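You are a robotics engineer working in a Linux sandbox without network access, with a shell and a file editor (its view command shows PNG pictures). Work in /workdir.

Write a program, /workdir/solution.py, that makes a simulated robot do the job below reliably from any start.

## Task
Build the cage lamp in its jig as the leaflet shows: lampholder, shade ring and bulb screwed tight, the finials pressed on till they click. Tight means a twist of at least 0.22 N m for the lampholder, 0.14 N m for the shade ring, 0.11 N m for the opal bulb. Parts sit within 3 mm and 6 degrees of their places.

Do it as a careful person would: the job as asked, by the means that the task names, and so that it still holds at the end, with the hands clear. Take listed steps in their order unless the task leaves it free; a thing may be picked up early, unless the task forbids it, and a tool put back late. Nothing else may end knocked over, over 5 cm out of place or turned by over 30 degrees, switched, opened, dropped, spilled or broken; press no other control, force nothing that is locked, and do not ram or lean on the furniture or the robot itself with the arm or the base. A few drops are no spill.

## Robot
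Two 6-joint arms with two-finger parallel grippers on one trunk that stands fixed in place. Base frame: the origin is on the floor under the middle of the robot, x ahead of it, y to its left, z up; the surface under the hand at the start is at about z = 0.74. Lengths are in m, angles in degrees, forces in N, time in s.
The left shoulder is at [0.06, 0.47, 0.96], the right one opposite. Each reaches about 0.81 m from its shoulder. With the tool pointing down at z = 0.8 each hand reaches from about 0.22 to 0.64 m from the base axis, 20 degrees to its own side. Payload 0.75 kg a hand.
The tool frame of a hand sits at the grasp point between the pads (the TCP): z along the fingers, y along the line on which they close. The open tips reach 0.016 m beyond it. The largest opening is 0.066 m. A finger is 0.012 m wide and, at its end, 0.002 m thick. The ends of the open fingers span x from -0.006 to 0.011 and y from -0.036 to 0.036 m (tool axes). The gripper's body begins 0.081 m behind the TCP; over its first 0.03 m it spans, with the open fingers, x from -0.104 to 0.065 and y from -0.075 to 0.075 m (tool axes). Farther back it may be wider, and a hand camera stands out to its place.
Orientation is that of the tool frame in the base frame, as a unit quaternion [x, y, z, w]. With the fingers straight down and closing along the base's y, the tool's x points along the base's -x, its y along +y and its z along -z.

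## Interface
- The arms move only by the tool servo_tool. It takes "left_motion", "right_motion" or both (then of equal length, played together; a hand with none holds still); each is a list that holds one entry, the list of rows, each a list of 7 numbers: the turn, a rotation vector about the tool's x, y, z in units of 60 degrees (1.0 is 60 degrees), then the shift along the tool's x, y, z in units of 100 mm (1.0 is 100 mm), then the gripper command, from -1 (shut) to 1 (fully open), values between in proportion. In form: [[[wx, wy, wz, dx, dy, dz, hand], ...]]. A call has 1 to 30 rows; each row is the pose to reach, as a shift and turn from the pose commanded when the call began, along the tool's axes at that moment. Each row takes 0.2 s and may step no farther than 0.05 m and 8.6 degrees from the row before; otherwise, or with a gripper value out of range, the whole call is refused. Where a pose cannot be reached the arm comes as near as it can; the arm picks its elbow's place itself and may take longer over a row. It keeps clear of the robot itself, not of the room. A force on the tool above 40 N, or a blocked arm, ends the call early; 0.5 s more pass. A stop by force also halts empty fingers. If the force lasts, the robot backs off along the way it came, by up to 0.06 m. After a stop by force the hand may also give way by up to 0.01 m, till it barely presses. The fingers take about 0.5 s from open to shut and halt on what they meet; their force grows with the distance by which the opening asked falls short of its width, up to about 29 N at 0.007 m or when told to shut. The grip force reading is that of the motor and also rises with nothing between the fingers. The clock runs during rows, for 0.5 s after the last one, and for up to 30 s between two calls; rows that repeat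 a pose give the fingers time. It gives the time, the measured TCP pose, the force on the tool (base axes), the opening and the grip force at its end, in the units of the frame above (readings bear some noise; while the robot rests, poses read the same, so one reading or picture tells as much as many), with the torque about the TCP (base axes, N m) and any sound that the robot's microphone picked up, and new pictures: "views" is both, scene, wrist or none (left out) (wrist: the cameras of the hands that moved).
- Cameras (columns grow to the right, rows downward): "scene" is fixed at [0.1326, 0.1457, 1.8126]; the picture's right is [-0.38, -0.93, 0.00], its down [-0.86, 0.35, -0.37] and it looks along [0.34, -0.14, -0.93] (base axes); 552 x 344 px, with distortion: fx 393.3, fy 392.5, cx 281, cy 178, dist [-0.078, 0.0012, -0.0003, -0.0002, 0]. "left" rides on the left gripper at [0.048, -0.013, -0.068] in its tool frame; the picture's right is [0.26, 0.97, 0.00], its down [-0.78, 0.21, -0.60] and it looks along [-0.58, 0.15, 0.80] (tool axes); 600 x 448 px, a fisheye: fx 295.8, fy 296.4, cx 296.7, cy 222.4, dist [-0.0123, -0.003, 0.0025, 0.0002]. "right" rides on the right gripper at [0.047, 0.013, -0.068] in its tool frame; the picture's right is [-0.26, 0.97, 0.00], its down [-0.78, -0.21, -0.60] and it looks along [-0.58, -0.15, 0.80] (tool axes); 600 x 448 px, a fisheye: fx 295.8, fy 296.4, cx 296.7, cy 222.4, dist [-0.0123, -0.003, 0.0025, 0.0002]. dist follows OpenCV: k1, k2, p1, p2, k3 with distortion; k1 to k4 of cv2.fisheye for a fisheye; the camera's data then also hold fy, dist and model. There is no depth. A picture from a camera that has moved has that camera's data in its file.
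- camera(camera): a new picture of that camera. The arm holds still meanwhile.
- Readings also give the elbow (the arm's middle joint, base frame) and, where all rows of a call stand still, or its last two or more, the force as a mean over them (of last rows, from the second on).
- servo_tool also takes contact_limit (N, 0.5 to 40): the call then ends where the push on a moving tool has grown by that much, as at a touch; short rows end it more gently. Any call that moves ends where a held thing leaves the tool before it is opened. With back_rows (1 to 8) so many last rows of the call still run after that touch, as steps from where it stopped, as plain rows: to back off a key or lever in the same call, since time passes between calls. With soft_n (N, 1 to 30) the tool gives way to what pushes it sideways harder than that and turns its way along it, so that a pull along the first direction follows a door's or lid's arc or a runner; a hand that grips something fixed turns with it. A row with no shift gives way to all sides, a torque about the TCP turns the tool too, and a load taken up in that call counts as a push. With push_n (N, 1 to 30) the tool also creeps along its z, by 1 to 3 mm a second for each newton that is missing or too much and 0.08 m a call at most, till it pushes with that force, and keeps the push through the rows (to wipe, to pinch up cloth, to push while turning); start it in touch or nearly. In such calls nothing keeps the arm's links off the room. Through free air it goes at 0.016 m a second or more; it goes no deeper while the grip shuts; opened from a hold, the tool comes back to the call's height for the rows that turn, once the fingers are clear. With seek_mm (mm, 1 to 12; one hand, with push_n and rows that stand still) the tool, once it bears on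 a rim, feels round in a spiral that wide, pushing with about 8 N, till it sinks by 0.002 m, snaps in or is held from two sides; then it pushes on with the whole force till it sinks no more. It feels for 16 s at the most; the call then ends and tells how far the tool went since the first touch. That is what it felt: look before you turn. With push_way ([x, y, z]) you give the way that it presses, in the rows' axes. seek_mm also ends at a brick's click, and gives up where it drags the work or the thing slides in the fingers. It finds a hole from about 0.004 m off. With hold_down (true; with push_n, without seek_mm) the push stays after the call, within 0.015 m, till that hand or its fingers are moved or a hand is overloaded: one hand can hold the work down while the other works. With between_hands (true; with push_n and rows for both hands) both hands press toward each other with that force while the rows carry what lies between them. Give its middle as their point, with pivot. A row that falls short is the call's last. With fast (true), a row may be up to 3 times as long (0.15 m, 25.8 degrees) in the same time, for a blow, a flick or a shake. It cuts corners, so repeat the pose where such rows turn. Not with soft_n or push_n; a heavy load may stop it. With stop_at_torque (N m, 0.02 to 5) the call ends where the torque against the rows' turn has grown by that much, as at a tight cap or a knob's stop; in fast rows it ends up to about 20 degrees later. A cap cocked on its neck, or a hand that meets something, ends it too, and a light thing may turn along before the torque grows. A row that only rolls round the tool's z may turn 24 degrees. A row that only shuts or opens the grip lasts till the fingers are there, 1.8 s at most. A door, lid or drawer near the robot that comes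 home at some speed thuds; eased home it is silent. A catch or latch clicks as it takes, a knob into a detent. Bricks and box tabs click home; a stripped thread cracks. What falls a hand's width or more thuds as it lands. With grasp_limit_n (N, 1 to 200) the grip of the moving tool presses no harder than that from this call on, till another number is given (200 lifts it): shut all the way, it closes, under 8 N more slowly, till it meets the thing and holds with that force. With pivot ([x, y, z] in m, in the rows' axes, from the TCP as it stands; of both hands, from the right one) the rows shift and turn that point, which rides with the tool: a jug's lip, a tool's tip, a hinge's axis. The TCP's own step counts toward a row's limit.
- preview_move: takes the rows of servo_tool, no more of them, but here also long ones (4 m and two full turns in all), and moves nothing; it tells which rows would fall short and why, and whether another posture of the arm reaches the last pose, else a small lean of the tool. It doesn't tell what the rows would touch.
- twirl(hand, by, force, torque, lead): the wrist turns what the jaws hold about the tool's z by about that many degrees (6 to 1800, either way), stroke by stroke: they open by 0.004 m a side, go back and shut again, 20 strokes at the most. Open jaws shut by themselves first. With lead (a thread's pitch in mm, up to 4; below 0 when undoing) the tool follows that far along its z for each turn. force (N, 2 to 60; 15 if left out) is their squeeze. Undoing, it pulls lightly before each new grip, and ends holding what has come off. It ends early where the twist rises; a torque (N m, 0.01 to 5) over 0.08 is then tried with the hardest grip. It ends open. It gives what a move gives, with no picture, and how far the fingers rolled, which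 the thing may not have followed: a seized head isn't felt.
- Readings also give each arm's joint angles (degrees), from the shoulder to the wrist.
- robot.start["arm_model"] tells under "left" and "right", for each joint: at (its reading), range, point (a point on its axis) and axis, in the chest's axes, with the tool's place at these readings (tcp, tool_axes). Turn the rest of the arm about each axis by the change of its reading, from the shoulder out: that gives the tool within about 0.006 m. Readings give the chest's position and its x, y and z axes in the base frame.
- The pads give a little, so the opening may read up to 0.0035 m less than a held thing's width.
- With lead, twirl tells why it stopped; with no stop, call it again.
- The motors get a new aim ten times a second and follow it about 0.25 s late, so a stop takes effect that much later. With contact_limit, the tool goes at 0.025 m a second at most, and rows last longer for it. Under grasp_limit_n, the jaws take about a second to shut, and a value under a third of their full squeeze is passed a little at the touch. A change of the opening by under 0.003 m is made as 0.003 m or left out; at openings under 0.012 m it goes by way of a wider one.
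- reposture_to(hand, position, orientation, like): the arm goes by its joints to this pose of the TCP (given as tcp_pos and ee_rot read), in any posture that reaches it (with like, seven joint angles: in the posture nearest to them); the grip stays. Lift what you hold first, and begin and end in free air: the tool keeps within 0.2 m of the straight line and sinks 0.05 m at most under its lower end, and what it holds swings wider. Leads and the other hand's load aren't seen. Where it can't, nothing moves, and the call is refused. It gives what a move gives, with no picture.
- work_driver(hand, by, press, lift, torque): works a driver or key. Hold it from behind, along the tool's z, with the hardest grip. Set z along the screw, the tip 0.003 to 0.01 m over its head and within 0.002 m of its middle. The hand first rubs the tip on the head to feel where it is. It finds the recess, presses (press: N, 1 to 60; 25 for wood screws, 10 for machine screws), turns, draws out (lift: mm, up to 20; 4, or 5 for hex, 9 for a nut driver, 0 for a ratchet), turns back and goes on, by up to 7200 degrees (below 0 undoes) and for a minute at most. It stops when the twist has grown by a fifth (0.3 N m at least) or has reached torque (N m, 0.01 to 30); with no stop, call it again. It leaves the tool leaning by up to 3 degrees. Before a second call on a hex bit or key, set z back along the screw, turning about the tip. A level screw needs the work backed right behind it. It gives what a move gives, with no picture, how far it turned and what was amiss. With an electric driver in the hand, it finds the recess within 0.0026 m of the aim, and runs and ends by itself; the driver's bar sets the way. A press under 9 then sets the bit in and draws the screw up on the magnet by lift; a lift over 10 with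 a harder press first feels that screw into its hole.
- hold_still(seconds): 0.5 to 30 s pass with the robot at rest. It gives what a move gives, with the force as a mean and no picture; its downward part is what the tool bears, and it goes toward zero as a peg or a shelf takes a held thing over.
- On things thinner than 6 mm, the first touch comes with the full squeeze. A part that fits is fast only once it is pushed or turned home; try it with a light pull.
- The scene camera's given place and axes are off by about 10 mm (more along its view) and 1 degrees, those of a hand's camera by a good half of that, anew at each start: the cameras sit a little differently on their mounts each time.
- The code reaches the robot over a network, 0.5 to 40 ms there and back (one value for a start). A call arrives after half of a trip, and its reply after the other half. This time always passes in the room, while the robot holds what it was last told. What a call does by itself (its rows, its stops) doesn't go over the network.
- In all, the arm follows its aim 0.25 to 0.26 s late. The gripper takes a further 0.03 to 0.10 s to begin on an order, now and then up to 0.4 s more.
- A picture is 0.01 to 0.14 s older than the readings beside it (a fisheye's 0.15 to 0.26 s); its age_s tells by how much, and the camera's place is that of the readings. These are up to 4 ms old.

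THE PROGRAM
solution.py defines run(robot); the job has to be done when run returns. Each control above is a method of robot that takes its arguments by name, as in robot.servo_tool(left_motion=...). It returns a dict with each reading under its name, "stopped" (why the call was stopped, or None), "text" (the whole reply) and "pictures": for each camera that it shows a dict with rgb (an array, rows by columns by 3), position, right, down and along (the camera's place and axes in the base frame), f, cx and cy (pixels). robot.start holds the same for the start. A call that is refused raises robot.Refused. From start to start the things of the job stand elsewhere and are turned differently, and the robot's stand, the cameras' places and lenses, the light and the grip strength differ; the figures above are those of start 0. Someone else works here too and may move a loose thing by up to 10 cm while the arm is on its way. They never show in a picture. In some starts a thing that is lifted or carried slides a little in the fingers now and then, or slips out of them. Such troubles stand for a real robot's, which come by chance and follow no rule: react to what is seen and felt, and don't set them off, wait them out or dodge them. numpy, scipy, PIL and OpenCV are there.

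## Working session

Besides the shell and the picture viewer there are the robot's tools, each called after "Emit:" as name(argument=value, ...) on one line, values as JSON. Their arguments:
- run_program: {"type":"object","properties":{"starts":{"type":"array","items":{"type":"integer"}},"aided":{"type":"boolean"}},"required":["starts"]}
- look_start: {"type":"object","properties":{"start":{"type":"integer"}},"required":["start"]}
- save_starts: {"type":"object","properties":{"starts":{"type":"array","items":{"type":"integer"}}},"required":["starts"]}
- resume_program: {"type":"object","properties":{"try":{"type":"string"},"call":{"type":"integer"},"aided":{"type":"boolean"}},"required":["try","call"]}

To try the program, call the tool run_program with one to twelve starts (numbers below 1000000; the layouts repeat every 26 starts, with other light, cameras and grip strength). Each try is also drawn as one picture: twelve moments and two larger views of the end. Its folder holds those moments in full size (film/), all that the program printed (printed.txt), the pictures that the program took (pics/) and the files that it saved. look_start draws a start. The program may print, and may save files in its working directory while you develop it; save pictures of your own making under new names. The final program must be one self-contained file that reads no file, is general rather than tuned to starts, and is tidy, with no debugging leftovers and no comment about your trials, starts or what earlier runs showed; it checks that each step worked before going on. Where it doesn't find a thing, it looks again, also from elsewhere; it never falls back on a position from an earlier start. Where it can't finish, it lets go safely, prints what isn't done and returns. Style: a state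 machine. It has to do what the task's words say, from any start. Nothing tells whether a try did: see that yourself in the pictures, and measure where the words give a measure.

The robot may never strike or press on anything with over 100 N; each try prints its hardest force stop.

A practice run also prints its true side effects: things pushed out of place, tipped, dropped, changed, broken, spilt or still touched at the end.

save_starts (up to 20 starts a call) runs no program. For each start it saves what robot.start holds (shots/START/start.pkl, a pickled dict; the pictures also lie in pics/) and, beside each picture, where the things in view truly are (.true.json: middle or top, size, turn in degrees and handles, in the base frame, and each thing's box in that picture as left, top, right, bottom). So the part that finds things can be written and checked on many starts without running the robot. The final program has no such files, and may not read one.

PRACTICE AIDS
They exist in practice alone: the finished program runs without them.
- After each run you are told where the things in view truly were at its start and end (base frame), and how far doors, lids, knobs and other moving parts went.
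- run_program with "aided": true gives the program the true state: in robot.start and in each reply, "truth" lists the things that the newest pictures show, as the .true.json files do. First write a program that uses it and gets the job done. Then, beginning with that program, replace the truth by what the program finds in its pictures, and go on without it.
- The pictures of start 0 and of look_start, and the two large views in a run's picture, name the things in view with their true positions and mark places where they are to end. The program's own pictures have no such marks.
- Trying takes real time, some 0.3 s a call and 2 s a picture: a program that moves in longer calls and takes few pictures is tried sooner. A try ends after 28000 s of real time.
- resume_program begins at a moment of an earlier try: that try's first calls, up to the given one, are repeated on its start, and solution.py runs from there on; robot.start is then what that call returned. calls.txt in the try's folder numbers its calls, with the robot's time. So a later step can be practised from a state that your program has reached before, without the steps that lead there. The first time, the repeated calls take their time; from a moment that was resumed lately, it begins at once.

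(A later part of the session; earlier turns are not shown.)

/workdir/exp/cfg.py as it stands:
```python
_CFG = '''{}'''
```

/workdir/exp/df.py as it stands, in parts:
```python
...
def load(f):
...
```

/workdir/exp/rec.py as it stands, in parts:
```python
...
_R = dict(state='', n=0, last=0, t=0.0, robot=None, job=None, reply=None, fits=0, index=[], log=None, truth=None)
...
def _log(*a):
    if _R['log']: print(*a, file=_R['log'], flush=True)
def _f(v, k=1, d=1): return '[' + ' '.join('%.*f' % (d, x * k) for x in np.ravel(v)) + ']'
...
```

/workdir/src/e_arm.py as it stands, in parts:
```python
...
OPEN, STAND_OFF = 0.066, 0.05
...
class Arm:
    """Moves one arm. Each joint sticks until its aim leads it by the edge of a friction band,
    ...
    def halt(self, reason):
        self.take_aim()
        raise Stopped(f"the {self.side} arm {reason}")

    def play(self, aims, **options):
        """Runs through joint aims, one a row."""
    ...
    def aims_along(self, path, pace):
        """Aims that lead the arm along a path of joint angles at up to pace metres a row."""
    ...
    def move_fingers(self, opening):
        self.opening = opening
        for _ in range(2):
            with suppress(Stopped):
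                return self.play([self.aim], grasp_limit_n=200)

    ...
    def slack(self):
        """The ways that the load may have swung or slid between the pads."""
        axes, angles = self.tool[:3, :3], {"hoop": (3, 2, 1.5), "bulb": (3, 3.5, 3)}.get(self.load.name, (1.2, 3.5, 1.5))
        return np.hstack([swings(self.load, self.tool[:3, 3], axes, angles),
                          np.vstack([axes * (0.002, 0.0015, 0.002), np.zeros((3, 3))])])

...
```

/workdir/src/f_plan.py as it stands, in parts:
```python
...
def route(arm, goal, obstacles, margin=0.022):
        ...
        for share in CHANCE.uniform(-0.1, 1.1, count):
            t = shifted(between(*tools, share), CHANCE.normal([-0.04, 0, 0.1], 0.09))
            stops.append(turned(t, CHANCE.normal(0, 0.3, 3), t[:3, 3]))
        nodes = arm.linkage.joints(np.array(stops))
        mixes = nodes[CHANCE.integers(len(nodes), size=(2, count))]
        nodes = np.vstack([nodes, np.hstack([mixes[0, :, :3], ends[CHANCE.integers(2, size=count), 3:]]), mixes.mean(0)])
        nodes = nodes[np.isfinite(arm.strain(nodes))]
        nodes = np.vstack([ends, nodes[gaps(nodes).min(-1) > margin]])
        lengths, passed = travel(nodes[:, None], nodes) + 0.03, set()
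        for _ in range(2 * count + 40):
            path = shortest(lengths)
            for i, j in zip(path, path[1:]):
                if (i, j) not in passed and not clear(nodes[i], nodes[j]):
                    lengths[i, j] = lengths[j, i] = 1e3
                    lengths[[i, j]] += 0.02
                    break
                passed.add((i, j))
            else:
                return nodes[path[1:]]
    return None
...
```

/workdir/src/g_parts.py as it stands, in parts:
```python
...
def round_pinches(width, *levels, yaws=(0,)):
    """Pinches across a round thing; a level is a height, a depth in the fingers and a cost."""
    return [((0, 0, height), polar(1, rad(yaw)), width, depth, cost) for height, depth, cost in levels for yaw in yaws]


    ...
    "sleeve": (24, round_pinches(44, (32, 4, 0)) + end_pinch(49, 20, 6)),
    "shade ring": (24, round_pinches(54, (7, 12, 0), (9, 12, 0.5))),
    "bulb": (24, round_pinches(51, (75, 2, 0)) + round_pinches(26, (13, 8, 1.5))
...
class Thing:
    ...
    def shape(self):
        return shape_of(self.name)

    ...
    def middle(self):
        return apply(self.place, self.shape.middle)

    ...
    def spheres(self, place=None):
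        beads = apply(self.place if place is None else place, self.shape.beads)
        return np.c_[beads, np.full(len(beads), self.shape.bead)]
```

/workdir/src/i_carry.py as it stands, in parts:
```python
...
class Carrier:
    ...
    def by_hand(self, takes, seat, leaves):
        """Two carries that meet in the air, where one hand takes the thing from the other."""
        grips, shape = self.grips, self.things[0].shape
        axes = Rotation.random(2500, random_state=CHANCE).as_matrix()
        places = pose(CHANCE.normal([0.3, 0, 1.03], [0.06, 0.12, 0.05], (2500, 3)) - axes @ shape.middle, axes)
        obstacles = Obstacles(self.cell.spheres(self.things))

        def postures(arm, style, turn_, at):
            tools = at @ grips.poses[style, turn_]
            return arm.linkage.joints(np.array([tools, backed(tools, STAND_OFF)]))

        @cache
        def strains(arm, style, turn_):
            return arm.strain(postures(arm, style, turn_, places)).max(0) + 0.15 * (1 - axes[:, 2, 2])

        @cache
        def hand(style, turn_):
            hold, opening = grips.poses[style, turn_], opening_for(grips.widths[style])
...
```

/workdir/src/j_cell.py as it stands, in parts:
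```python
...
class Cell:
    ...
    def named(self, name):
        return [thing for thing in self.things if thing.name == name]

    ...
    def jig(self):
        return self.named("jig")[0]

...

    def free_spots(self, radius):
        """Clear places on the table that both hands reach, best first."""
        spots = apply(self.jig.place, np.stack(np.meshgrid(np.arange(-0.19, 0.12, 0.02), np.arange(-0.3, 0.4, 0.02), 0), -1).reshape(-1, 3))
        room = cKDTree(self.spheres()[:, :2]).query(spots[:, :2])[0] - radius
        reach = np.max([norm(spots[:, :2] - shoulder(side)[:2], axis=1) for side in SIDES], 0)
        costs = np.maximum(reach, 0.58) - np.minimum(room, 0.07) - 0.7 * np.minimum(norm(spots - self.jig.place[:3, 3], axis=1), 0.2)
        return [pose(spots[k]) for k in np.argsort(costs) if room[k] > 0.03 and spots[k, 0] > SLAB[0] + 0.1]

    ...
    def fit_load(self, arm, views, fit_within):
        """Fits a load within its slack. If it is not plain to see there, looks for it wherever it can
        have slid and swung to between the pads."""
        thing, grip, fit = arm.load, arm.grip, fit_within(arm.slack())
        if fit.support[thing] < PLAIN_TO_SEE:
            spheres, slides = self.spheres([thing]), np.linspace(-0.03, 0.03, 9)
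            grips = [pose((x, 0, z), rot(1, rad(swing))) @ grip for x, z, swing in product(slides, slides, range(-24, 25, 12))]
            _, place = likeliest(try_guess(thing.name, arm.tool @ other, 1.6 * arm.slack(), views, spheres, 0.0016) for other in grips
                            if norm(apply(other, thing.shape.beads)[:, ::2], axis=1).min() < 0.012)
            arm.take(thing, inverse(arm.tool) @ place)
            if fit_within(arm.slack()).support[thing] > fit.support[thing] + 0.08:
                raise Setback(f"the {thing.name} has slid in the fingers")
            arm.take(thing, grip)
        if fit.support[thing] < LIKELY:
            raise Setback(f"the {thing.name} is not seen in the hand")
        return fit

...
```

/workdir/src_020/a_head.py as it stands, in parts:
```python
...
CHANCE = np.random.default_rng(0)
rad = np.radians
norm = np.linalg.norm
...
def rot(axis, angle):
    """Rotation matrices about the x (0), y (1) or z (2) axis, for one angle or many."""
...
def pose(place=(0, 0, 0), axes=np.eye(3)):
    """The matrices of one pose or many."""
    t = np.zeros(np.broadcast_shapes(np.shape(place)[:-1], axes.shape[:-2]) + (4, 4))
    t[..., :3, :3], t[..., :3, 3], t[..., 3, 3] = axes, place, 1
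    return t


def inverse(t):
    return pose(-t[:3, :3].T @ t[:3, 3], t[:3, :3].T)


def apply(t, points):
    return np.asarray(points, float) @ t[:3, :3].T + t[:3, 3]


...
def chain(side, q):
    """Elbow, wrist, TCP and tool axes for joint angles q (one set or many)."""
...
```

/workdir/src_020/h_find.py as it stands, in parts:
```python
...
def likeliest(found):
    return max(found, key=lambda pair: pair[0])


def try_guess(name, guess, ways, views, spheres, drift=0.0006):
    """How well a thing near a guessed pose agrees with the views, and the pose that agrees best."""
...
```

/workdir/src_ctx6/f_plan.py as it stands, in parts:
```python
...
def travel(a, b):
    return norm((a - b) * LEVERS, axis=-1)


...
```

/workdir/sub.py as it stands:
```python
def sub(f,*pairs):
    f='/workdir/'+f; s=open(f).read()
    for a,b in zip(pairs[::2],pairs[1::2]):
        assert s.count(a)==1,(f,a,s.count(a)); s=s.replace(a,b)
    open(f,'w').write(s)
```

```bash
cd /workdir; cat mkdev.sh; cat exp/rec.py; cat exp/hoop_test.py | head -60; cat exp/pm.sh; cat v/df1.txt | tail -2 | cut -c1-600
```

```text
#!/bin/bash
# mkdev.sh 'cfg json' [extra files] -> solution.py with the recorder
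cd /workdir; echo "_CFG = '''${1:-{\}}'''" > exp/cfg.py; shift; ./mk.sh src/[a-y]_*.py "$@" exp/cfg.py exp/rec.py; python -m py_compile solution.py
# ---- dev recorder (not part of the final program)
import re as _re, pickle as _pk, os as _os, glob as _gl, json as _js, time as _tm, traceback as _tb
np.set_printoptions(linewidth=200, suppress=True, precision=2)
_R = dict(state='', n=0, last=0, t=0.0, robot=None, job=None, reply=None, fits=0, index=[], log=None, truth=None)
class _Pickler(_pk.Pickler):
    def persistent_id(s, o):
        if isinstance(o, type) and globals().get(o.__name__) is o: return ('c', o.__name__)
        if o is _R['robot'] and o is not None: return ('r',)
class _Unpickler(_pk.Unpickler):
    def persistent_load(s, p): return globals()[p[1]] if p[0] == 'c' else _R['robot']
def _dump(o, f):
    with open(f, 'wb') as h: _Pickler(h, 4).dump(o)
def _load(f):
    with open(f, 'rb') as h: return _Unpickler(h).load()
View.__getstate__ = lambda s: {k: v for k, v in s.__dict__.items() if k not in ('rgb', 'free', 'tint')}
def _vset(s, d): s.__dict__.update(d); s.rgb = np.asarray(s.picture['rgb'], np.float32)
View.__setstate__ = _vset
def _log(*a):
    if _R['log']: print(*a, file=_R['log'], flush=True)
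def _f(v, k=1, d=1): return '[' + ' '.join('%.*f' % (d, x * k) for x in np.ravel(v)) + ']'
def _rel(job, arm):
    if not job.carries: return ''
    c = job.carry
    if c.arm is not arm: return ''
    try:
        t = (inverse(c.goal) @ arm.load.place) if arm.load else inverse(c.thing.place @ c.hold) @ arm.tool
        if arm.load: return 'seat' + _f(arm.load.place[:3, 3] - c.goal[:3, 3], 1e3) + _f(np.degrees(c.goal[:3, :3] @ rotvec(t[:3, :3])))
        return 'hold' + _f(t[:3, 3], 1e3) + _f(np.degrees(rotvec(t[:3, :3])))
    except Exception as e: return repr(e)
class _Robot:
    def __init__(s, r): s.r = r; s.start = r.start; s.Refused = r.Refused
    def __getattr__(s, name):
        f = getattr(s.r, name)
        def call(**k):
            r = f(**k); _R['n'] += 1
            if 'time_s' in r: _R.update(last=_R['n'], t=r['time_s'], reply=r)
            if r.get('truth'): _R['truth'] = r['truth']
            _R['pending'] = (name, k, r)
            if name == 'camera': _log('  %d camera %s' % (_R['n'], k.get('camera')))
            return r
        return call
_call0 = Cell.call
def _call(s, name, **k):
    r = _call0(s, name, **k)
    sides = [a for a in s.arms if a.side + '_motion' in k or k.get('hand') == a.side]
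    extra = ' '.join(l for l in r['text'].splitlines() if not l.startswith(('left_', 'right_', 'chest', 'time')))
    for a in sides or s.arms:
        _log('  %d %.1fs %s %s%s %s %s w%.1f F%s T%s g%.0f %s %s' % (_R['n'], r['time_s'], name[:5], a.side[0], len(k[a.side + '_motion'][0]) if a.side + '_motion' in k else '',
             ''.join('%s=%s ' % (x, y) for x, y in k.items() if x not in ('left_motion', 'right_motion', 'hand', 'position', 'orientation', 'like')), _rel(_R['job'], a), a.width * 1e3, _f(a.force, 1, 0), _f(a.torque, 1, 2), r[a.side + '_gripper_force'], r['stopped'] or '', _re.sub(r"\w+ joints allow a turn[^]]*]", "", extra)[:300]))
    job = _R['job']
    if job.carries and job.carry.thing.name in _R['cfg'].get('extra', ()) and _R['state'] in ('insert', 'press', 'probe', 'lower') and name == 'servo_tool':
        arms = [job.carry.arm.other] + [job.carry.arm] * (job.carry.thing.name == 'hoop')
        _dump(dict(cell=s, carry=job.carry, views=[s.look(a) for a in arms]), 'fit/%04d_x.pkl' % _R['last'])
    return r
Cell.call = _call
_measure0 = Cell.measure
def _measure(s, guesses, views, *a, **k):
    fit = _measure0(s, guesses, views, *a, **k); _R['fits'] += 1
    name = 'fit/%04d_%d_%s.pkl' % (_R['n'], _R['fits'], guesses[0].things[0].name.replace(' ', ''))
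    if len(views) < 8: _dump(dict(cell=s, guesses=[(t, g.ways) for g in guesses for t in g.things], groups=guesses, views=views, places=[fit.places[t] for g in guesses for t in g.things], drifts=fit.drifts, truth=_R['truth']), name)
    _log('  FIT', name[4:-4], len(views), ' | '.join(' '.join('%s %.2f/%d' % (t.name, fit.support[t], fit.seen[t]) for t in g.things) + (' d%s%s' % (_f(fit.places[g.things[0]][:3, 3] - g.things[0].place[:3, 3], 1e3), _f(np.degrees(rotvec(g.move[:3, :3])))) if g.ways.size else '')
         for g in guesses), 'drift', _f(fit.drifts, 1e3))
    return fit
Cell.measure = _measure
_SKIPPED = ('lampholder', 'sleeve', 'shade ring', 'bulb')
for _n in _SKIPPED: SHAPES['x' + _n] = SHAPES[_n]
def _probe(cell):
    open('/workdir/probe.pkl', 'w').close(); out = []; chance = np.random.default_rng(0)
    while len(out) < 260:
        arm = cell.arms[len(out) % 2]; g = SIDES[arm.side]
        a = pose([.40, -g * chance.uniform(-.2, .3), chance.choice([.76, .8, .9, 1.0, 1.1, 1.2])], tool_axes(chance.uniform(-np.pi, np.pi), chance.uniform(-.7, .9)))
        b = shifted(a, [-.36, 0, 0]); q = backward(arm.side, np.array([between(a, b, x) for x in np.linspace(0, 1, 6)]))
        if not np.isfinite(arm.strain(q)).all() or np.ptp(q, axis=0).max() > 1.5: continue
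        o = inverse(forward(arm.side, arm.aim))
        rows = [np.r_[rotvec((o @ t)[:3, :3]) / rad(60), (o @ t)[:3, 3] / .1, 1].tolist() for t in [between(a, b, x) for x in np.linspace(0, 1, 25)]]
        try: text = cell.robot.r.preview_move(**{arm.side + '_motion': [rows]})['text']
        except Exception as e: text = repr(e)
        out.append((arm.side, a, b, text))
    _pk.dump(out, open('/workdir/probe.pkl', 'wb'))
_step0 = Job.step
def _step(s, state):
    what = s.carry.thing.name if s.carries else ''
    name = 'ck/%04d_%02d_%s.pkl' % (_R['last'], len(_R['index']) % 100, state.__name__)
    _dump((s, state.__name__), name)
    r = _R['reply']; _R['index'].append((_os.path.abspath(name), state.__name__, _R['last'], _R['t'], np.r_[r['left_tcp_pos'], r['right_tcp_pos'], r['left_width'], r['right_width']]))
    _pk.dump(_R['index'], open('ck/index.pkl', 'wb'))
    _log('%s %s (call %d, %.0fs, cpu %.0f) wall %s' % (state.__name__.upper(), what, _R['last'], _R['t'], _tm.process_time(), _os.popen('date +%T').read().strip())); _R['state'] = state.__name__
    if _R['cfg'].get('skip') and state.__name__ == 'choose' and len(s.cell.fitted) == 4:
        for n in _SKIPPED:
            for t in s.cell.named(n): t.name = 'x' + n
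            seat = seats_for(n, s.cell.fitted)[0]; t = Thing(n, seat.place); t.seat = seat
            if n == 'lampholder':
                for a in s.cell.arms: s.cell.go_alone(a, posture(a.side, *PARK))
            s.cell.things.append(t)
    if state.__name__ == 'tidy' and _R['cfg'].get('probe') and not _os.path.exists('/workdir/probe.pkl'): _probe(s.cell)
    stop = _R['cfg'].get('stop')
    if stop and state.__name__ == stop[0] and (len(stop) < 2 or what == stop[1]) and (len(stop) < 3 or sum(t.name == what and t.seat is not None for t in s.cell.things) >= stop[2]): return None
    nxt = _step0(s, state)
    if state.__name__ in ('choose', 'tidy') and s.carries and nxt and nxt.__name__ == 'fetch':
        _log('  PLAN', ' + '.join('%s %s cost %.1f lean %d>%d' % (k.thing.name, k.arm.side, k.cost, np.degrees(np.arccos(-.99999*(k.thing.place @ k.hold)[2, 2])), np.degrees(np.arccos(-.99999*(k.goal @ k.hold)[2, 2]))) for k in s.carries))
    return nxt
Job.step = _step
_gauge0 = Cell.gauge_load
def _gauge(s, carry, *a):
    _gauge0(s, carry, *a); _log('  GAUGED', _rel(_R['job'], carry.arm), 'doubt', _f(carry.doubt[:2], 1e3, 2))
Cell.gauge_load = _gauge
_learn0 = Arm.arrive
def _learn(s, goal):
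    with open('learn.pkl', 'ab') as h: _pk.dump((s.side, s.load.name if s.load else '', goal, s.q, s.middle, _R['n']), h)
    _learn0(s, goal)
Arm.arrive = _learn
_stock0 = Cell.take_stock
def _stock(s, views, *a, **k):
    _dump(dict(cell=s, views=views), 'survey%d.pkl' % _R['n']); _stock0(s, views, *a, **k)
    _log('  STOCK', ' '.join('%s%s' % (t.name, _f(t.middle, 1e3, 0)) for t in s.things))
Cell.take_stock = _stock
_setback0 = Setback.__init__
def _setback(s, *a): _setback0(s, *a); _log('  SETBACK', *a)
Setback.__init__ = _setback
def run(robot):
    for d in ('ck', 'fit'): _os.makedirs(d, exist_ok=True)
    r = _R['robot'] = _Robot(robot); _R['log'] = open('log.txt', 'w'); _R['reply'] = st = robot.start
    _R['cfg'] = cfg = _js.loads(_CFG)
    if cfg.get('skip'): globals()['STEM'] = ('cord grip', 'hub')
    try:
        if st['time_s'] > 0.5:
            now = np.r_[st['left_tcp_pos'], st['right_tcp_pos'], st['left_width'], st['right_width']]
            rows = [row for f in sorted(_gl.glob('/workdir/runs/*/ck/index.pkl')) if cfg.get('try', '') in f for row in _pk.load(open(f, 'rb')) if row[1] in cfg.get('state', row[1])]
            row = min(rows, key=lambda row: round(norm(row[4] - now) * 1e3 + abs(row[3] - st['time_s']) * 0.1, 2))
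            print('resume', row[0], row[3], st['time_s'], norm(row[4] - now)); _R.update(n=row[2], last=row[2], t=st['time_s'])
            job, state = _load(row[0]); _R['job'] = job
            for a in job.cell.arms: a.read(st)
            for k, v in Job(None, job.cell).__dict__.items(): job.__dict__.setdefault(k, v)
            job.run(getattr(job, cfg.get('enter', state)))
        else:
            job = _R['job'] = Job(r); job.run(job.survey)
    except Exception:
        _log(_tb.format_exc()); print(_tb.format_exc()[-700:])
    print('ended at call', _R['n'], 'time %.0f' % _R['t'], 'fitted', sum(t.seat is not None for t in _R['job'].cell.things))
_TRIALS = [('rim', .035), ('eye', .035), ('mid', .035), ('rim', .018), ('eye', .035), ('flat', .035), ('flateye', .035), ('mid', .035), ('rim', .035), ('eye', .035)]
def _hoop_choose(self):
    cell = self.cell; self.carries = []; self.setbacks.clear()
    if not cell.named('hoop'):
        self.wanted = 'hoop'; _R['misses'] = _R.get('misses', 0) + 1
        return self.search_table if _R['misses'] < 2 else None
    if not _TRIALS: return None
    kind, pace = _TRIALS.pop(0); hoop = cell.named('hoop')[0]; self.wanted = 'hoop'
    ats, width = {'rim': ((30,), 9), 'mid': ((22.5, 37.5), 9), 'eye': ((0,), 21), 'flat': ((22.5, 37.5), 9), 'flateye': ((0,), 21)}[kind]
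    HOLDS['hoop'] = (6, [(polar(76.3, rad(at), 2.5), polar(sign, rad(at)), width, depth, cost) for at in ats for sign in (1, -1) for depth, cost in ((8, 0), (11.5, 1), (15, 3))])
    grips_of.cache_clear()
    carrier = Carrier(cell, [hoop])
    flat_next = _TRIALS and _TRIALS[0][0].startswith('flat')
    seats = [Seat(cell.named('racks')[0].place @ pose((x, -0.35, 0.012), rot(2, rad(a)))) for x in (-0.06,) for a in (0, 30)]
    plan = cheapest(carrier.direct(carrier.takes, seat, carrier.leave_costs(seat)) for seat in seats)
    if not plan: _log('  TRIAL no plan', kind); return self.choose
    self.carries = plan; carry = plan[0]; arm = carry.arm
    _log('  TRIAL', kind, pace, 'cost %.1f' % carry.cost, 'z %.1f' % ((hoop.middle[2] - TABLE) * 1e3), 'depth %.1f' % (1e3 * (hoop.place[2, 3] + .0025 - (hoop.place @ carry.hold)[2, 3])))
    self.fetch(); self.grasp()
    def see():
        fit = cell.measure([Guess([hoop], 1.5 * arm.slack())], [cell.look(arm)])
        _log('  TRIAL width %.1f grip %.0f support %.2f' % (arm.width * 1e3, _R['reply'][arm.side + '_gripper_force'], fit.support[hoop]), 'moved', _f(fit.places[hoop][:3, 3] - hoop.place[:3, 3], 1e3))
        if abs(arm.width - arm.held) > .003:
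            _log('  TRIAL flipped'); arm.slide(raised(arm.tool, .0)); arm.let_go(.02); raise Lost('flipped')
    see(); start = raised(arm.tool, .02); mid = hoop.middle + .02 * UP
    clutter = Obstacles(cell.spheres([hoop]))
    for n in range(3):
        goals = [turned(turned(shifted(start, by), CHANCE.choice([-1, 1]) * CHANCE.uniform(1.0, 1.7) * UP, mid + by), CHANCE.normal(0, .12, 3), mid + by) for by in CHANCE.uniform([-.03, -.1, .03], [.1, .1, .07], (200, 3))]
        qs = arm.linkage.joints(np.array(goals)); qs = qs[arm.strain(qs) < 1.5]; qs = qs[clutter.gaps(arm.spheres(qs)).min(-1) > .025]
        if not len(qs): continue
        for goal in (qs[0], arm.joints(start)):
            path = cell.path_to(arm, goal, .008)
            if path is not None: arm.follow(path, pace)
        see()
    if flat_next:
        for p in carrier.aside():
            seat = p[0].seat; c2 = Carrier(cell, [hoop]); p2 = c2.direct(c2.takes, seat, c2.leave_costs(seat))
            if p2: self.carries = p2; break
    self.bring(); self.set_down(); _log('  TRIAL done')
    return self.choose
_hoop_choose.__name__ = 'choose'
Job.choose = _hoop_choose
def tidy(self): return self.choose
Job.tidy = tidy
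_go0 = Cell.go_alone
#!/bin/bash
# mock on many layouts, two at a time
cd /workdir; export OMP_NUM_THREADS=1; mkdir -p v/mock; for n in "$@"; do echo $n; done | xargs -P 2 -I{} sh -c 'timeout 900 python mock.py {} > v/mock/{}.txt 2>&1'; for n in "$@"; do cat v/mock/$n.txt; done
cordgrip 0_1_0:2.0>9.7t/2s 0_1_1:2.1>13.7t/3s 0_1_2:2.8>14.4t/3s 0_1_3:2.3>10.0t/1s 1_1_0:2.1>10.5t/1s 1_1_1:inf(free 2.2) 1_1_2:inf(free inf) 1_1_3:2.0>9.1t/1s 50_1_0:2.0>FAIL/8s 50_1_1:2.1>8.0t/2s 50_1_2:5.7>20.4t/5s 50_1_3:2.0>8.4t/2s 7_1_0:inf(free 2.0) 7_1_1:2.1>12.7t/3s 7_1_2:2.7>8.6t/2s 7_1_3:2.0>13.0t/3s 8_1_0:inf(free 3.2) 8_1_1:2.1>11.8t/2s 8_1_2:inf(free 2.9) 8_1_3:2.6>9.0t/2s
sleeve 0_1_0:3.0>10.0t/3s 1_1_0:inf(free 0.0) 50_1_0:inf(free 0.0) 50_1_2:2.4>9.2t/3s 7_1_0:0.1>9.0t/2s 7_1_1:2.6>6.3t/2s 7_1_2:0.5>9.2t/2s 8_1_1:2.0>8.6t/3s 8_1_2:inf(free 0.0) 8_1_3:inf(free 0.0)
```

```bash
cd /workdir; cat src/d_vision.py; cat mock.py | head -170
```

```text
# --------------------------------------------------------------- measuring

def hidden(eye, points, spheres, depth):
    """Which points lie behind any of the spheres (rows of centre and radius)."""
    rays, ways = points - eye, spheres[:, :3] - eye
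    far, near = norm(rays, axis=1), norm(ways, axis=1)
    rays, ways = rays / far[:, None], ways / near[:, None]
    size = np.arcsin(np.minimum(spheres[:, 3] / near, 1))
    middle = unit(rays.mean(0))
    reach = np.arccos(np.clip(rays @ middle, -1, 1)).max()
    keep = (np.arccos(np.clip(ways @ middle, -1, 1)) < reach + size) & (near < far.max()) & (size < 1.5)
    return ((rays @ ways[keep].T > np.cos(size[keep])) & (near[keep] < far[:, None] - depth)).any(1)


def visible_edges(thing, place, eye, spheres, most):
    """The edge points of a thing that show from an eye, and which of them are outlines."""
    s = thing.shape
    sight = unit(apply(inverse(place), eye) - s.points)
    facing = (s.faces * sight[:, None]).sum(-1) > 0.02
    outline = (facing[:, 0] != facing[:, 1]) | (s.marked & facing[:, 0])
    keep = (outline | (facing.all(1) & s.sharp)) & (np.abs((s.ways * sight).sum(1)) < 0.93)
    index = np.flatnonzero(keep)
    index = index[np.unique(np.linspace(0, len(index) - 1, most).astype(int))]
    points = apply(place, s.points[index])
    own = np.c_[apply(place, s.beads), np.full(len(s.beads), 0.75 * BEAD)]
    depths = np.where(s.marked[index], 0.0005, 0.005)[:, None]
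    index = index[~(hidden(eye, points, own, 0.007) | hidden(eye, points, spheres, depths))]
    return index, outline[index]


class Trace:
    """A thing's edges as one view should show them, and the steps in the picture across each."""

    PEAKS, ROUGHNESS = 5, 0.0002

    def __init__(self, view, thing, place, spheres, reach, most=300):
        s = thing.shape
        index, outline = visible_edges(thing, place, view.eye, np.vstack([spheres, view.robot]), most)
        seen = view.inside(view.project(apply(place, s.points[index])), 6)
        index, self.outline = index[seen], outline[seen]
        self.points = apply(place, s.points[index])
        self.pixels = view.project(self.points)
        slopes = (view.project(self.points[:, None] + 1e-5 * np.eye(3)) - self.pixels[:, None]) / 1e-5
        along, out = (np.einsum("ni,nij->nj", v[index] @ place[:3, :3].T, slopes) for v in (s.ways, s.outward))
        along = unit(along)
        self.across = along[:, ::-1] * [1, -1]
        self.across *= np.where((self.across * out).sum(1) < 0, -1, 1)[:, None]
        self.slide = np.einsum("nij,nj->ni", slopes, self.across)
        self.scale = norm(self.slide, axis=1)
        self.steps, self.strengths = self.find_steps(view, along, reach, s.tones[index] * self.outline)
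        self.strengths *= np.where(self.outline, 1, 0.5)[:, None]

    def find_steps(self, view, along, reach, tones):
        if not len(along):
            return np.zeros((2, 0, self.PEAKS))
        offsets = np.arange(-reach - 2, reach + 3)
        line = self.pixels[:, None] + offsets[:, None] * self.across[:, None]
        colours = sum(sample(view.rgb, line + k * along[:, None]) for k in (-1.2, 0, 1.2)) / 3
        change = (colours[:, 2:] - colours[:, :-2]) / 2
        size = norm(change, axis=-1)
        contrast = norm(change / (colours[:, 1:-1] + 30), axis=-1)
        strength = contrast ** 2 / (contrast ** 2 + 0.06 ** 2)
        strength *= np.where((change @ [0, 1, 2]) * tones[:, None] > 0, 0.35, 1)
        before, here, after = size[:, :-2], size[:, 1:-1], size[:, 2:]
        strength = strength[:, 1:-1] * (here > before) * (here >= after)
        steps = offsets[2:-2] + (after - before) / np.maximum(4 * here - 2 * before - 2 * after, 1e-6)
        best = np.argsort(-strength, axis=1)[:, :self.PEAKS]
        return np.take_along_axis(np.clip(steps, -reach, reach), best, 1), np.take_along_axis(strength, best, 1)

    def agreement(self, offsets, width):
        """How well each step in the picture fits its edge, were the edges moved by offsets."""
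        widths = np.hypot(width, self.ROUGHNESS * width ** 2 * self.scale)
        return self.strengths * np.exp(-0.5 * ((self.steps - offsets[:, None]) / widths[:, None]) ** 2)


def freedom(shift=0.0, tilt=0.0, spin=0.0, lift=0.0):
    """The ways that a thing may be off, as columns of twists about its middle: metres and degrees."""
    return np.diag([shift, shift, lift, rad(tilt), rad(tilt), rad(spin)])


def swings(thing, point, axes, angles):
    """The freedom of a thing to swing by some degrees about each of three axes through a point."""
    turns = axes.T * rad(angles)[:, None]
    return np.hstack([np.cross(turns, thing.middle - point), turns]).T


class Guess:
    """Things that move as one within the freedom of the first, and how much of each way they have used."""

    def __init__(self, things, ways=freedom()):
        if len(things) == 1 and things[0].round:
            axis = things[0].place[:3, 2]
            ways = np.vstack([ways[:3], ways[3:] - np.outer(axis, axis @ ways[3:])])
        self.things, self.pivot = things, things[0].middle
        self.ways = ways[:, norm(ways, axis=0) > 1e-9]
        self.amounts = np.zeros(self.ways.shape[1])

    @property
    def move(self):
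        twist = self.ways @ self.amounts
        return shifted(turned(np.eye(4), twist[3:], self.pivot), twist[:3])

    def traces(self, view, drift, screens, reach, most):
        return [Trace(view, thing, shifted(self.move @ thing.place, drift), screens[thing], reach, most)
                for thing in self.things]

    def slopes(self, trace):
        """How far each edge point moves across its edge in the picture with each way."""
        return np.hstack([trace.slide, np.cross(trace.points - apply(self.move, self.pivot), trace.slide)]) @ self.ways

    def search(self, views, drifts, screens):
        """Takes the amounts, up to two or three, at which most edges meet steps."""
        scale = max(view.focal[0] / norm(view.eye - self.pivot) for view in views)
        slack = norm(self.ways[:3], axis=1).max() + self.things[0].shape.radius * norm(self.ways[3:], axis=1).max() / 2
        reach = int(np.clip(2.5 * slack * scale, 5, 40))
        traces = [trace for view, drift in zip(views, drifts)
                  for trace in self.traces(view, drift, screens, reach, 500 // max(2, len(views), len(self.things)))]
        slopes = np.float32(np.concatenate([self.slopes(trace) for trace in traces]))
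        if len(slopes) < 8:
            return self.amounts
        grid, rows = np.arange(-reach - 4, reach + 4.5, 0.5), np.arange(len(slopes))
        steps, strengths = (np.concatenate([getattr(t, n) for t in traces]) for n in ("steps", "strengths"))
        chance = np.random.default_rng(0)
        tries = chance.normal(size=(2000, len(self.amounts)))
        stride = 1 / np.sqrt((slopes ** 2).mean(0) * len(self.amounts) + 4)
        for width in np.geomspace(max(1.2, reach / 8), 1, 5):
            table = (strengths[..., None] * np.exp(-0.5 * ((steps[..., None] - grid) / width) ** 2)).max(1)
            cells = np.clip(2 * (np.float32(tries) @ slopes.T - grid[0]) + 0.5, 0, len(grid) - 1).astype(int)
            scores = table[rows, cells].mean(1) - (0.003 + 0.6 / len(slopes)) * (tries ** 2).sum(1)
            best = tries[np.argsort(-scores)[:40]]
            spread = 1.5 * width * stride * chance.normal(size=(800, len(stride)))
            tries = np.vstack([best, np.repeat(best, 20, 0) + spread])
        self.amounts = best[0]
        return self.amounts


class Fit:
    """Sets the poses of some things so that their edges agree with the views. Each view may have
    drifted a little, which the landmarks among the things tell."""

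    def __init__(self, guesses, views, spheres_without, drift=0.0006, landmarks=()):
        self.guesses, self.views, self.drift = guesses, views, drift
        self.screens = {thing: spheres_without(thing) for guess in guesses for thing in guess.things}
        self.drifts = np.zeros((len(views), 3))
        for k, view in enumerate(views if landmarks else ()):
            self.drifts[k] = drift * Guess(landmarks, freedom(drift, lift=drift)).search([view], [0], self.screens)
        for guess in guesses:
            if guess.ways.size:
                guess.search(views, self.drifts, self.screens)
        for _ in range(2):
            self.refine()
        self.places = {thing: guess.move @ thing.place for guess in guesses for thing in guess.things}

    def refine(self):
        state = np.concatenate([guess.amounts for guess in self.guesses] + [self.drifts.ravel() / self.drift])
        ends = np.cumsum([0] + [len(guess.amounts) for guess in self.guesses] + [3] * len(self.views))
        blocks = []
        for k, guess in enumerate(self.guesses):
            for n, (view, drift) in enumerate(zip(self.views, self.drifts), len(self.guesses)):
                reach = int(np.clip(0.003 * view.focal[0] / norm(view.eye - guess.pivot), 6, 14))
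                for thing, trace in zip(guess.things, guess.traces(view, drift, self.screens, reach, 300)):
                    slopes = np.zeros((len(trace.points), len(state)))
                    slopes[:, ends[k]:ends[k + 1]] = guess.slopes(trace)
                    slopes[:, ends[n]:ends[n + 1]] = trace.slide * self.drift
                    blocks.append((thing, trace, slopes))
        change = np.zeros(len(state))
        for width in (2, 2, 1.5, 1.2, 1, 0.8, 0.8, 0.8):
            normal, pull = np.eye(len(state)), -state
            for _, trace, slopes in blocks:
                fits = trace.agreement(slopes @ change, width)
                weights = 0.4 * trace.strengths * fits / (fits.sum(1, keepdims=True) + 0.1)
                weights /= 1 + (trace.ROUGHNESS * trace.scale[:, None]) ** 2
                normal += slopes.T @ (slopes * weights.sum(1)[:, None])
                pull += slopes.T @ (weights * trace.steps).sum(1)
            change = np.linalg.solve(normal, pull)
        for k, guess in enumerate(self.guesses):
            guess.amounts = (state + change)[ends[k]:ends[k + 1]]
        self.drifts = (state + change)[ends[len(self.guesses)]:].reshape(-1, 3) * self.drift
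        self.spread = np.linalg.inv(normal)[:ends[len(self.guesses)], :ends[len(self.guesses)]]
        self.seen, met = Counter(), Counter()
        for thing, trace, slopes in blocks:
            self.seen[thing] += trace.outline.sum()
            met[thing] += trace.agreement(slopes @ change, 1.2).max(1)[trace.outline].sum()
        self.support = {thing: met[thing] / (count + 3) for thing, count in self.seen.items()}

    def doubt(self, thing, base, point):
        """The level shift by which a point of a thing is least sure against a base."""
        shifts = np.vstack([((thing in guess.things) - (base in guess.things))
                            * (guess.ways[:3].T + np.cross(guess.ways[3:].T, point - guess.pivot))
                            for guess in self.guesses])[:, :2]
        sizes, ways = np.linalg.eigh(shifts.T @ self.spread @ shifts)
        return np.r_[np.sqrt(sizes[-1]) * ways[:, -1], 0]
from dev import *
import traceback
class Robot:
    """kinematic stand-in: the arms follow their aims exactly"""
    def __init__(s):
        s.t=0; s.calls=0; s.pics=0; s.cmd={k:forward(k,posture(k,*PARK)) for k in SIDES}; s.w={k:.066 for k in SIDES}; s.job=None
        s.start=s.reply(); s.start['pictures']={k:s.pic(k) for k in SIDES}
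    def mount(s,k):
        g=SIDES[k]; return pose([.048,.013*g,-.068],Rotation.from_matrix(np.array([[-.26*g,.97,0],[-.78,-.21*g,-.6],[-.58,-.15*g,.8]]).T).as_matrix())
    def now(s,k):
        q=backward(k,s.cmd[k]); 
        if s.job: a=[a for a in s.job.cell.arms if a.side==k][0]; q=2*q-a.led(q)
        return forward(k,q)
    def pic(s,k):
        c=s.now(k)@s.mount(k)
        return dict(position=c[:3,3],right=c[:3,0],down=c[:3,1],along=c[:3,2],f=295.8,fy=296.4,cx=296.7,cy=222.4,dist=[-.0123,-.003,.0025,.0002],rgb=np.zeros((448,600,3),np.uint8))
    def reply(s):
        r=dict(stopped=None,text='click',time_s=s.t); s.calls+=1
        for k in SIDES:
            t=s.now(k); r.update({k+'_tcp_pos':t[:3,3],k+'_ee_rot':Rotation.from_matrix(t[:3,:3]).as_quat(),k+'_width':s.w[k],k+'_ft_force':[0,0,0],k+'_torque':[0,0,0]})
        return r
    def camera(s,camera): s.pics+=1; return dict(pictures={camera:s.pic(camera)})
    def reposture_to(s,hand,position,orientation,like): s.cmd[hand]=pose(position,Rotation.from_quat(orientation).as_matrix()); s.t+=.8; return s.reply()
    def servo_tool(s,**k):
        for side in SIDES:
            if side+'_motion' in k:
                rows=np.array(k[side+'_motion'][0]); assert len(rows)<=30 and np.isfinite(rows).all(); r=rows[-1]
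                s.cmd[side]=s.cmd[side]@pose(r[3:6]*.1,turn(r[:3]*rad(60))); s.t+=.2*len(rows)+.5
                w=(r[6]+1)/2*.066
                if 'stop_at_torque' in k: s.job.turner.twist=9; s.job.turner.turns=4
                s.w[side]=w if w>0 else (s.w[side] if s.shut.get(side) else s.job.carry.width-.001); s.shut[side]=w==0
        return s.reply()
    shut={}
    class Refused(Exception): pass
class FakeFit:
    def __init__(s,guesses,views):
        s.places={t:t.place for g in guesses for t in g.things}; s.support={t:.8 for t in s.places}; s.drifts=np.zeros((len(views),3))
    def doubt(s,*a): return np.array([.0003,0,0])
Cell.measure=lambda s,g,v,*a:FakeFit(g,v)
import dev
_route=dev.route; STATS=[]
def _r(arm,goal,ob,margin=0.022):
    t=time.time(); p=_route(arm,goal,ob,margin)
    STATS.append((time.time()-t,margin,-1 if p is None else len(p),0 if p is None else travel(np.vstack([arm.q,p])[1:],np.vstack([arm.q,p])[:-1]).sum()/max(.05,travel(arm.q,goal)))); return p
dev.route=_r
def mock(n,verbose=True,hook=None):
    r=Robot(); job=Job(r); r.job=job; c=job.cell
    c.things=[Thing(a,b) for a,b in pickle.load(open('/workdir/shots/%d/found.pkl'%n,'rb'))]; c.floor=TABLE
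    for a,e in zip(c.arms,pickle.load(open('/workdir/shots/%d/errors.pkl'%n,'rb'))): a.linkage.errors=e
    for a in c.arms: a.read(r.reply()); a.take_aim()
    state=job.tidy; t0=time.time(); line=''
    while state:
        t1=time.time(); name=state.__name__
        try: state=state()
        except Setback as e:
            print(n,'SETBACK in',name,e); break
        if verbose and name in('choose','tidy') and state==job.fetch:
            def d(k):
                a=k.thing.place@k.hold; b=k.goal@k.hold
                return '%s%.1f(%d>%d)'%(k.arm.side[0],k.cost,np.degrees(np.arccos(-.99999*a[2,2])),np.degrees(np.arccos(-.99999*b[2,2])))
            line+=' %s:%s%s'%(job.carry.thing.name[:4],'+'.join(d(k) for k in job.carries),'' if job.carries[-1].seat.base else '*')
        if hook: hook(job,name)
        if time.time()-t1>4: line+=' [%s %.0fs]'%(name,time.time()-t1)
    print(n,c.jig.place[:2,3],'cpu %.0f sim %.0f calls %d pics %d'%(time.time()-t0,r.t,r.calls,r.pics),line,flush=True)
    print('   routes %d, %.0fs, slow:'%(len(STATS),sum(s[0] for s in STATS)),' '.join('%.0fs/%g/%d/%.1f'%s for s in STATS if s[0]>1.5 or s[2]<0)); STATS.clear()
    return job
if __name__=='__main__':
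    for n in sys.argv[1:]: mock(int(n))
```

```bash
cd /workdir; pkill -f exp/df.py; export OMP_NUM_THREADS=1; python - <<'E'
from sub import sub
sub('src/j_cell.py', '''            spheres, slides = self.spheres([thing]), np.linspace(-0.03, 0.03, 9)
            grips = [pose((x, 0, z), rot(1, rad(swing))) @ grip for x, z, swing in product(slides, slides, range(-24, 25, 12))]
            _, place = likeliest(try_guess(thing.name, arm.tool @ other, 1.6 * arm.slack(), views, spheres, 0.0016) for other in grips
                            if norm(apply(other, thing.shape.beads)[:, ::2], axis=1).min() < 0.012)
''', '''            spheres, slides = self.spheres([thing]), np.linspace(-0.03, 0.03, 9)
            slips = [*product(slides, slides, range(-24, 25, 12)), *product(slides[3:6], slides[3:6], np.r_[-120:-30:14, 36:121:14])]
            grips = [pose((x, 0, z), rot(1, rad(swing))) @ grip for x, z, swing in slips]
            _, place = likeliest(try_guess(thing.name, arm.tool @ other, 1.6 * arm.slack(), views, spheres, 0.0016)
                                 for other in grips if norm(apply(other, thing.shape.beads)[:, ::2], axis=1).min() < 0.012)
''', '''    def free_spots(self, radius):''', '''    def brink(self, points):
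        """How far points lie beyond the part of the table on which a thing would stay if it fell."""
        return np.maximum(-0.11 - apply(inverse(self.jig.place), points)[..., 0], 0)

    def free_spots(self, radius):''')
sub('src/f_plan.py', '''        lengths, passed = travel(nodes[:, None], nodes) + 0.03, set()
''', '''        lengths, passed = travel(nodes[:, None], nodes) + 0.03, set()
        if arm.load:
            lengths += 2 * arm.cell.brink(chain(arm.side, nodes)[2])
''')
sub('src/i_carry.py', '''        places = pose(CHANCE.normal([0.3, 0, 1.03], [0.06, 0.12, 0.05], (2500, 3)) - axes @ shape.middle, axes)
''', '''        middles = CHANCE.normal([self.cell.jig.middle[0] / 2 + 0.11, 0, 1.0], [0.06, 0.13, 0.06], (2500, 3))
        places = pose(middles - axes @ shape.middle, axes)
        risks = 0.15 * (1 - axes[:, 2, 2]) + 5 * self.cell.brink(middles) + np.maximum(middles[:, 2] - 0.95, 0)
''', '''.max(0) + 0.15 * (1 - axes[:, 2, 2])

        @cache
        def hand''', '''.max(0) + risks

        @cache
        def hand''')
sub('src/g_parts.py', 'round_pinches(54, (7, 12, 0), (9, 12, 0.5))', 'round_pinches(54, (8, 12, 0), (9.5, 12, 0.5))')
E
grep -n "def shade_ring" -A6 src/c_shapes.py
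cat > exp/drop_test.py <<'E'
import os as _os2
_START = int(_os2.getcwd().split('start')[-1].split('/')[0].split('_')[0]) if 'start' in _os2.getcwd() else -1
_follow0 = Arm.follow
def _follow(self, path, pace):
    drops = _R['cfg'].get('drops', {}).get(str(_START), [])
    if self.load and _R['state'] == 'bring':
        key = [self.load.name, sum(t.seat is not None for t in self.cell.named(self.load.name))]
        for drop in drops:
            if drop[:2] == key:
                drops.remove(drop)
                aims = self.aims_along(np.vstack([self.q, path]), pace)
                self.play(aims[:max(1, int(drop[2] * len(aims)))])
                _log('  DROP', drop, 'at', _f(self.load.middle, 1e3, 0))
                load, self.load = self.load, None
                self.play([self.aim]) if False else None
                self.move_fingers(min(self.width + .012, OPEN)); self.move_fingers(0); self.load = load; self.halt('dropped')
    _follow0(self, path, pace)
Arm.follow = _follow
E
sed -i "s/    _R\['cfg'\] = cfg = _js.loads(_CFG)/    _R['cfg'] = cfg = _js.loads(_CFG)\n    if isinstance(cfg.get('skip'), list): cfg['skip'] = _START in cfg['skip']/" exp/rec.py
timeout 500 exp/pm.sh 50 1 | cut -c1-900
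```

```text
The lamp is built.
50 [ 0.42 -0.05] cpu 73 sim 885 calls 317 pics 116  fini:r0.4(12>12)* fini:r0.0(12>12)* cord:r0.4(23>24) coll:r0.3(0>0) hub:r0.0(12>12) lamp:r0.0(12>12) slee:r0.8(24>24) shad:r0.2(12>12) bulb:r3.4(17>95) rib:l3.1(62>30)+r0.0(33>36) rib:l3.2(53>56) rib:l1.1(45>44) rib:l2.7(41>8)+r0.0(2>0) rib:l2.6(14>12) rib:l2.8(37>27)+r0.0(2>0) hoop:r0.3(8>12) [bring 5s] fini:r0.9(30>28) fini:r0.9(30>29) fini:l0.2(24>24) fini:r1.7(24>23) fini:l0.3(24>24) fini:l1.2(36>36)
   routes 88, 27s, slow: 3s/0.022/3/1.3 2s/0.022/-1/0.0 5s/0.022/3/1.4 2s/0.022/-1/0.0 2s/0.022/3/1.5 2s/0.022/3/1.3 2s/0.022/-1/0.0
The lamp is built.
1 [0.51 0.05] cpu 68 sim 836 calls 298 pics 113  cord:r1.2(40>40) coll:l0.8(24>24) hub:l2.1(30>30) lamp:r1.9(40>40) slee:l0.9(24>24) shad:r2.6(40>40) bulb:r2.0(27>52) rib:l3.0(46>47) rib:l3.4(45>48) rib:l2.2(55>56) rib:l3.3(33>57)+r0.0(46>44) rib:l2.1(52>51) [bring 12s] rib:l3.4(33>50)+r0.0(26>24) hoop:r4.4(40>40) fini:l1.5(40>39) fini:l3.7(48>46) fini:l0.6(24>24) fini:l2.7(0>0)* fini:r0.8(36>36) fini:l0.5(30>30) fini:l0.9(36>35)
   routes 85, 29s, slow: 2s/0.022/3/1.3 2s/0.022/3/1.2 4s/0.022/-1/0.0 4s/0.022/-1/0.0 4s/0.008/3/1.4 2s/0.022/3/1.4 3s/0.022/3/1.3
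```

```bash
cd /workdir; grep -n '"shade ring"' -A2 src/c_shapes.py | head; ls runs | tail -5
./mkdev.sh '{"skip":[79,101],"drops":{"102":[["cord grip",0,0.5],["hoop",0,0.3],["finial",2,0.6]],"101":[["collar",0,0.4],["rib",1,0.5],["rib",4,0.9],["finial",0,0.95],["finial",3,0.4]],"79":[["rib",0,0.5],["rib",2,0.9],["rib",3,0.3],["rib",5,0.6],["finial",1,0.7],["finial",4,0.5]],"97":[["hub",0,0.5],["lampholder",0,0.5],["sleeve",0,0.5],["shade ring",0,0.5],["bulb",0,0.4]]}}' exp/drop_test.py; rm -rf src_022; cp -r src src_022
```

```text
160:    "shade ring": lambda: Shape([(lathe((26.9, 0.3), (26.9, 11.4)), DARK)], [(ring(19.4, 11.4), PLAIN)]),
161-    "bulb": lambda: Shape([(lathe((12.7, 0), (12.7, 25)), PLAIN), (lathe((14.3, 25), (17.2, 40), (25.6, 66), *DOME), BRIGHT)]),
162-    "rib": lambda: Shape(
020_start49
020_start76
021_start34
021_start49
021_start76
```

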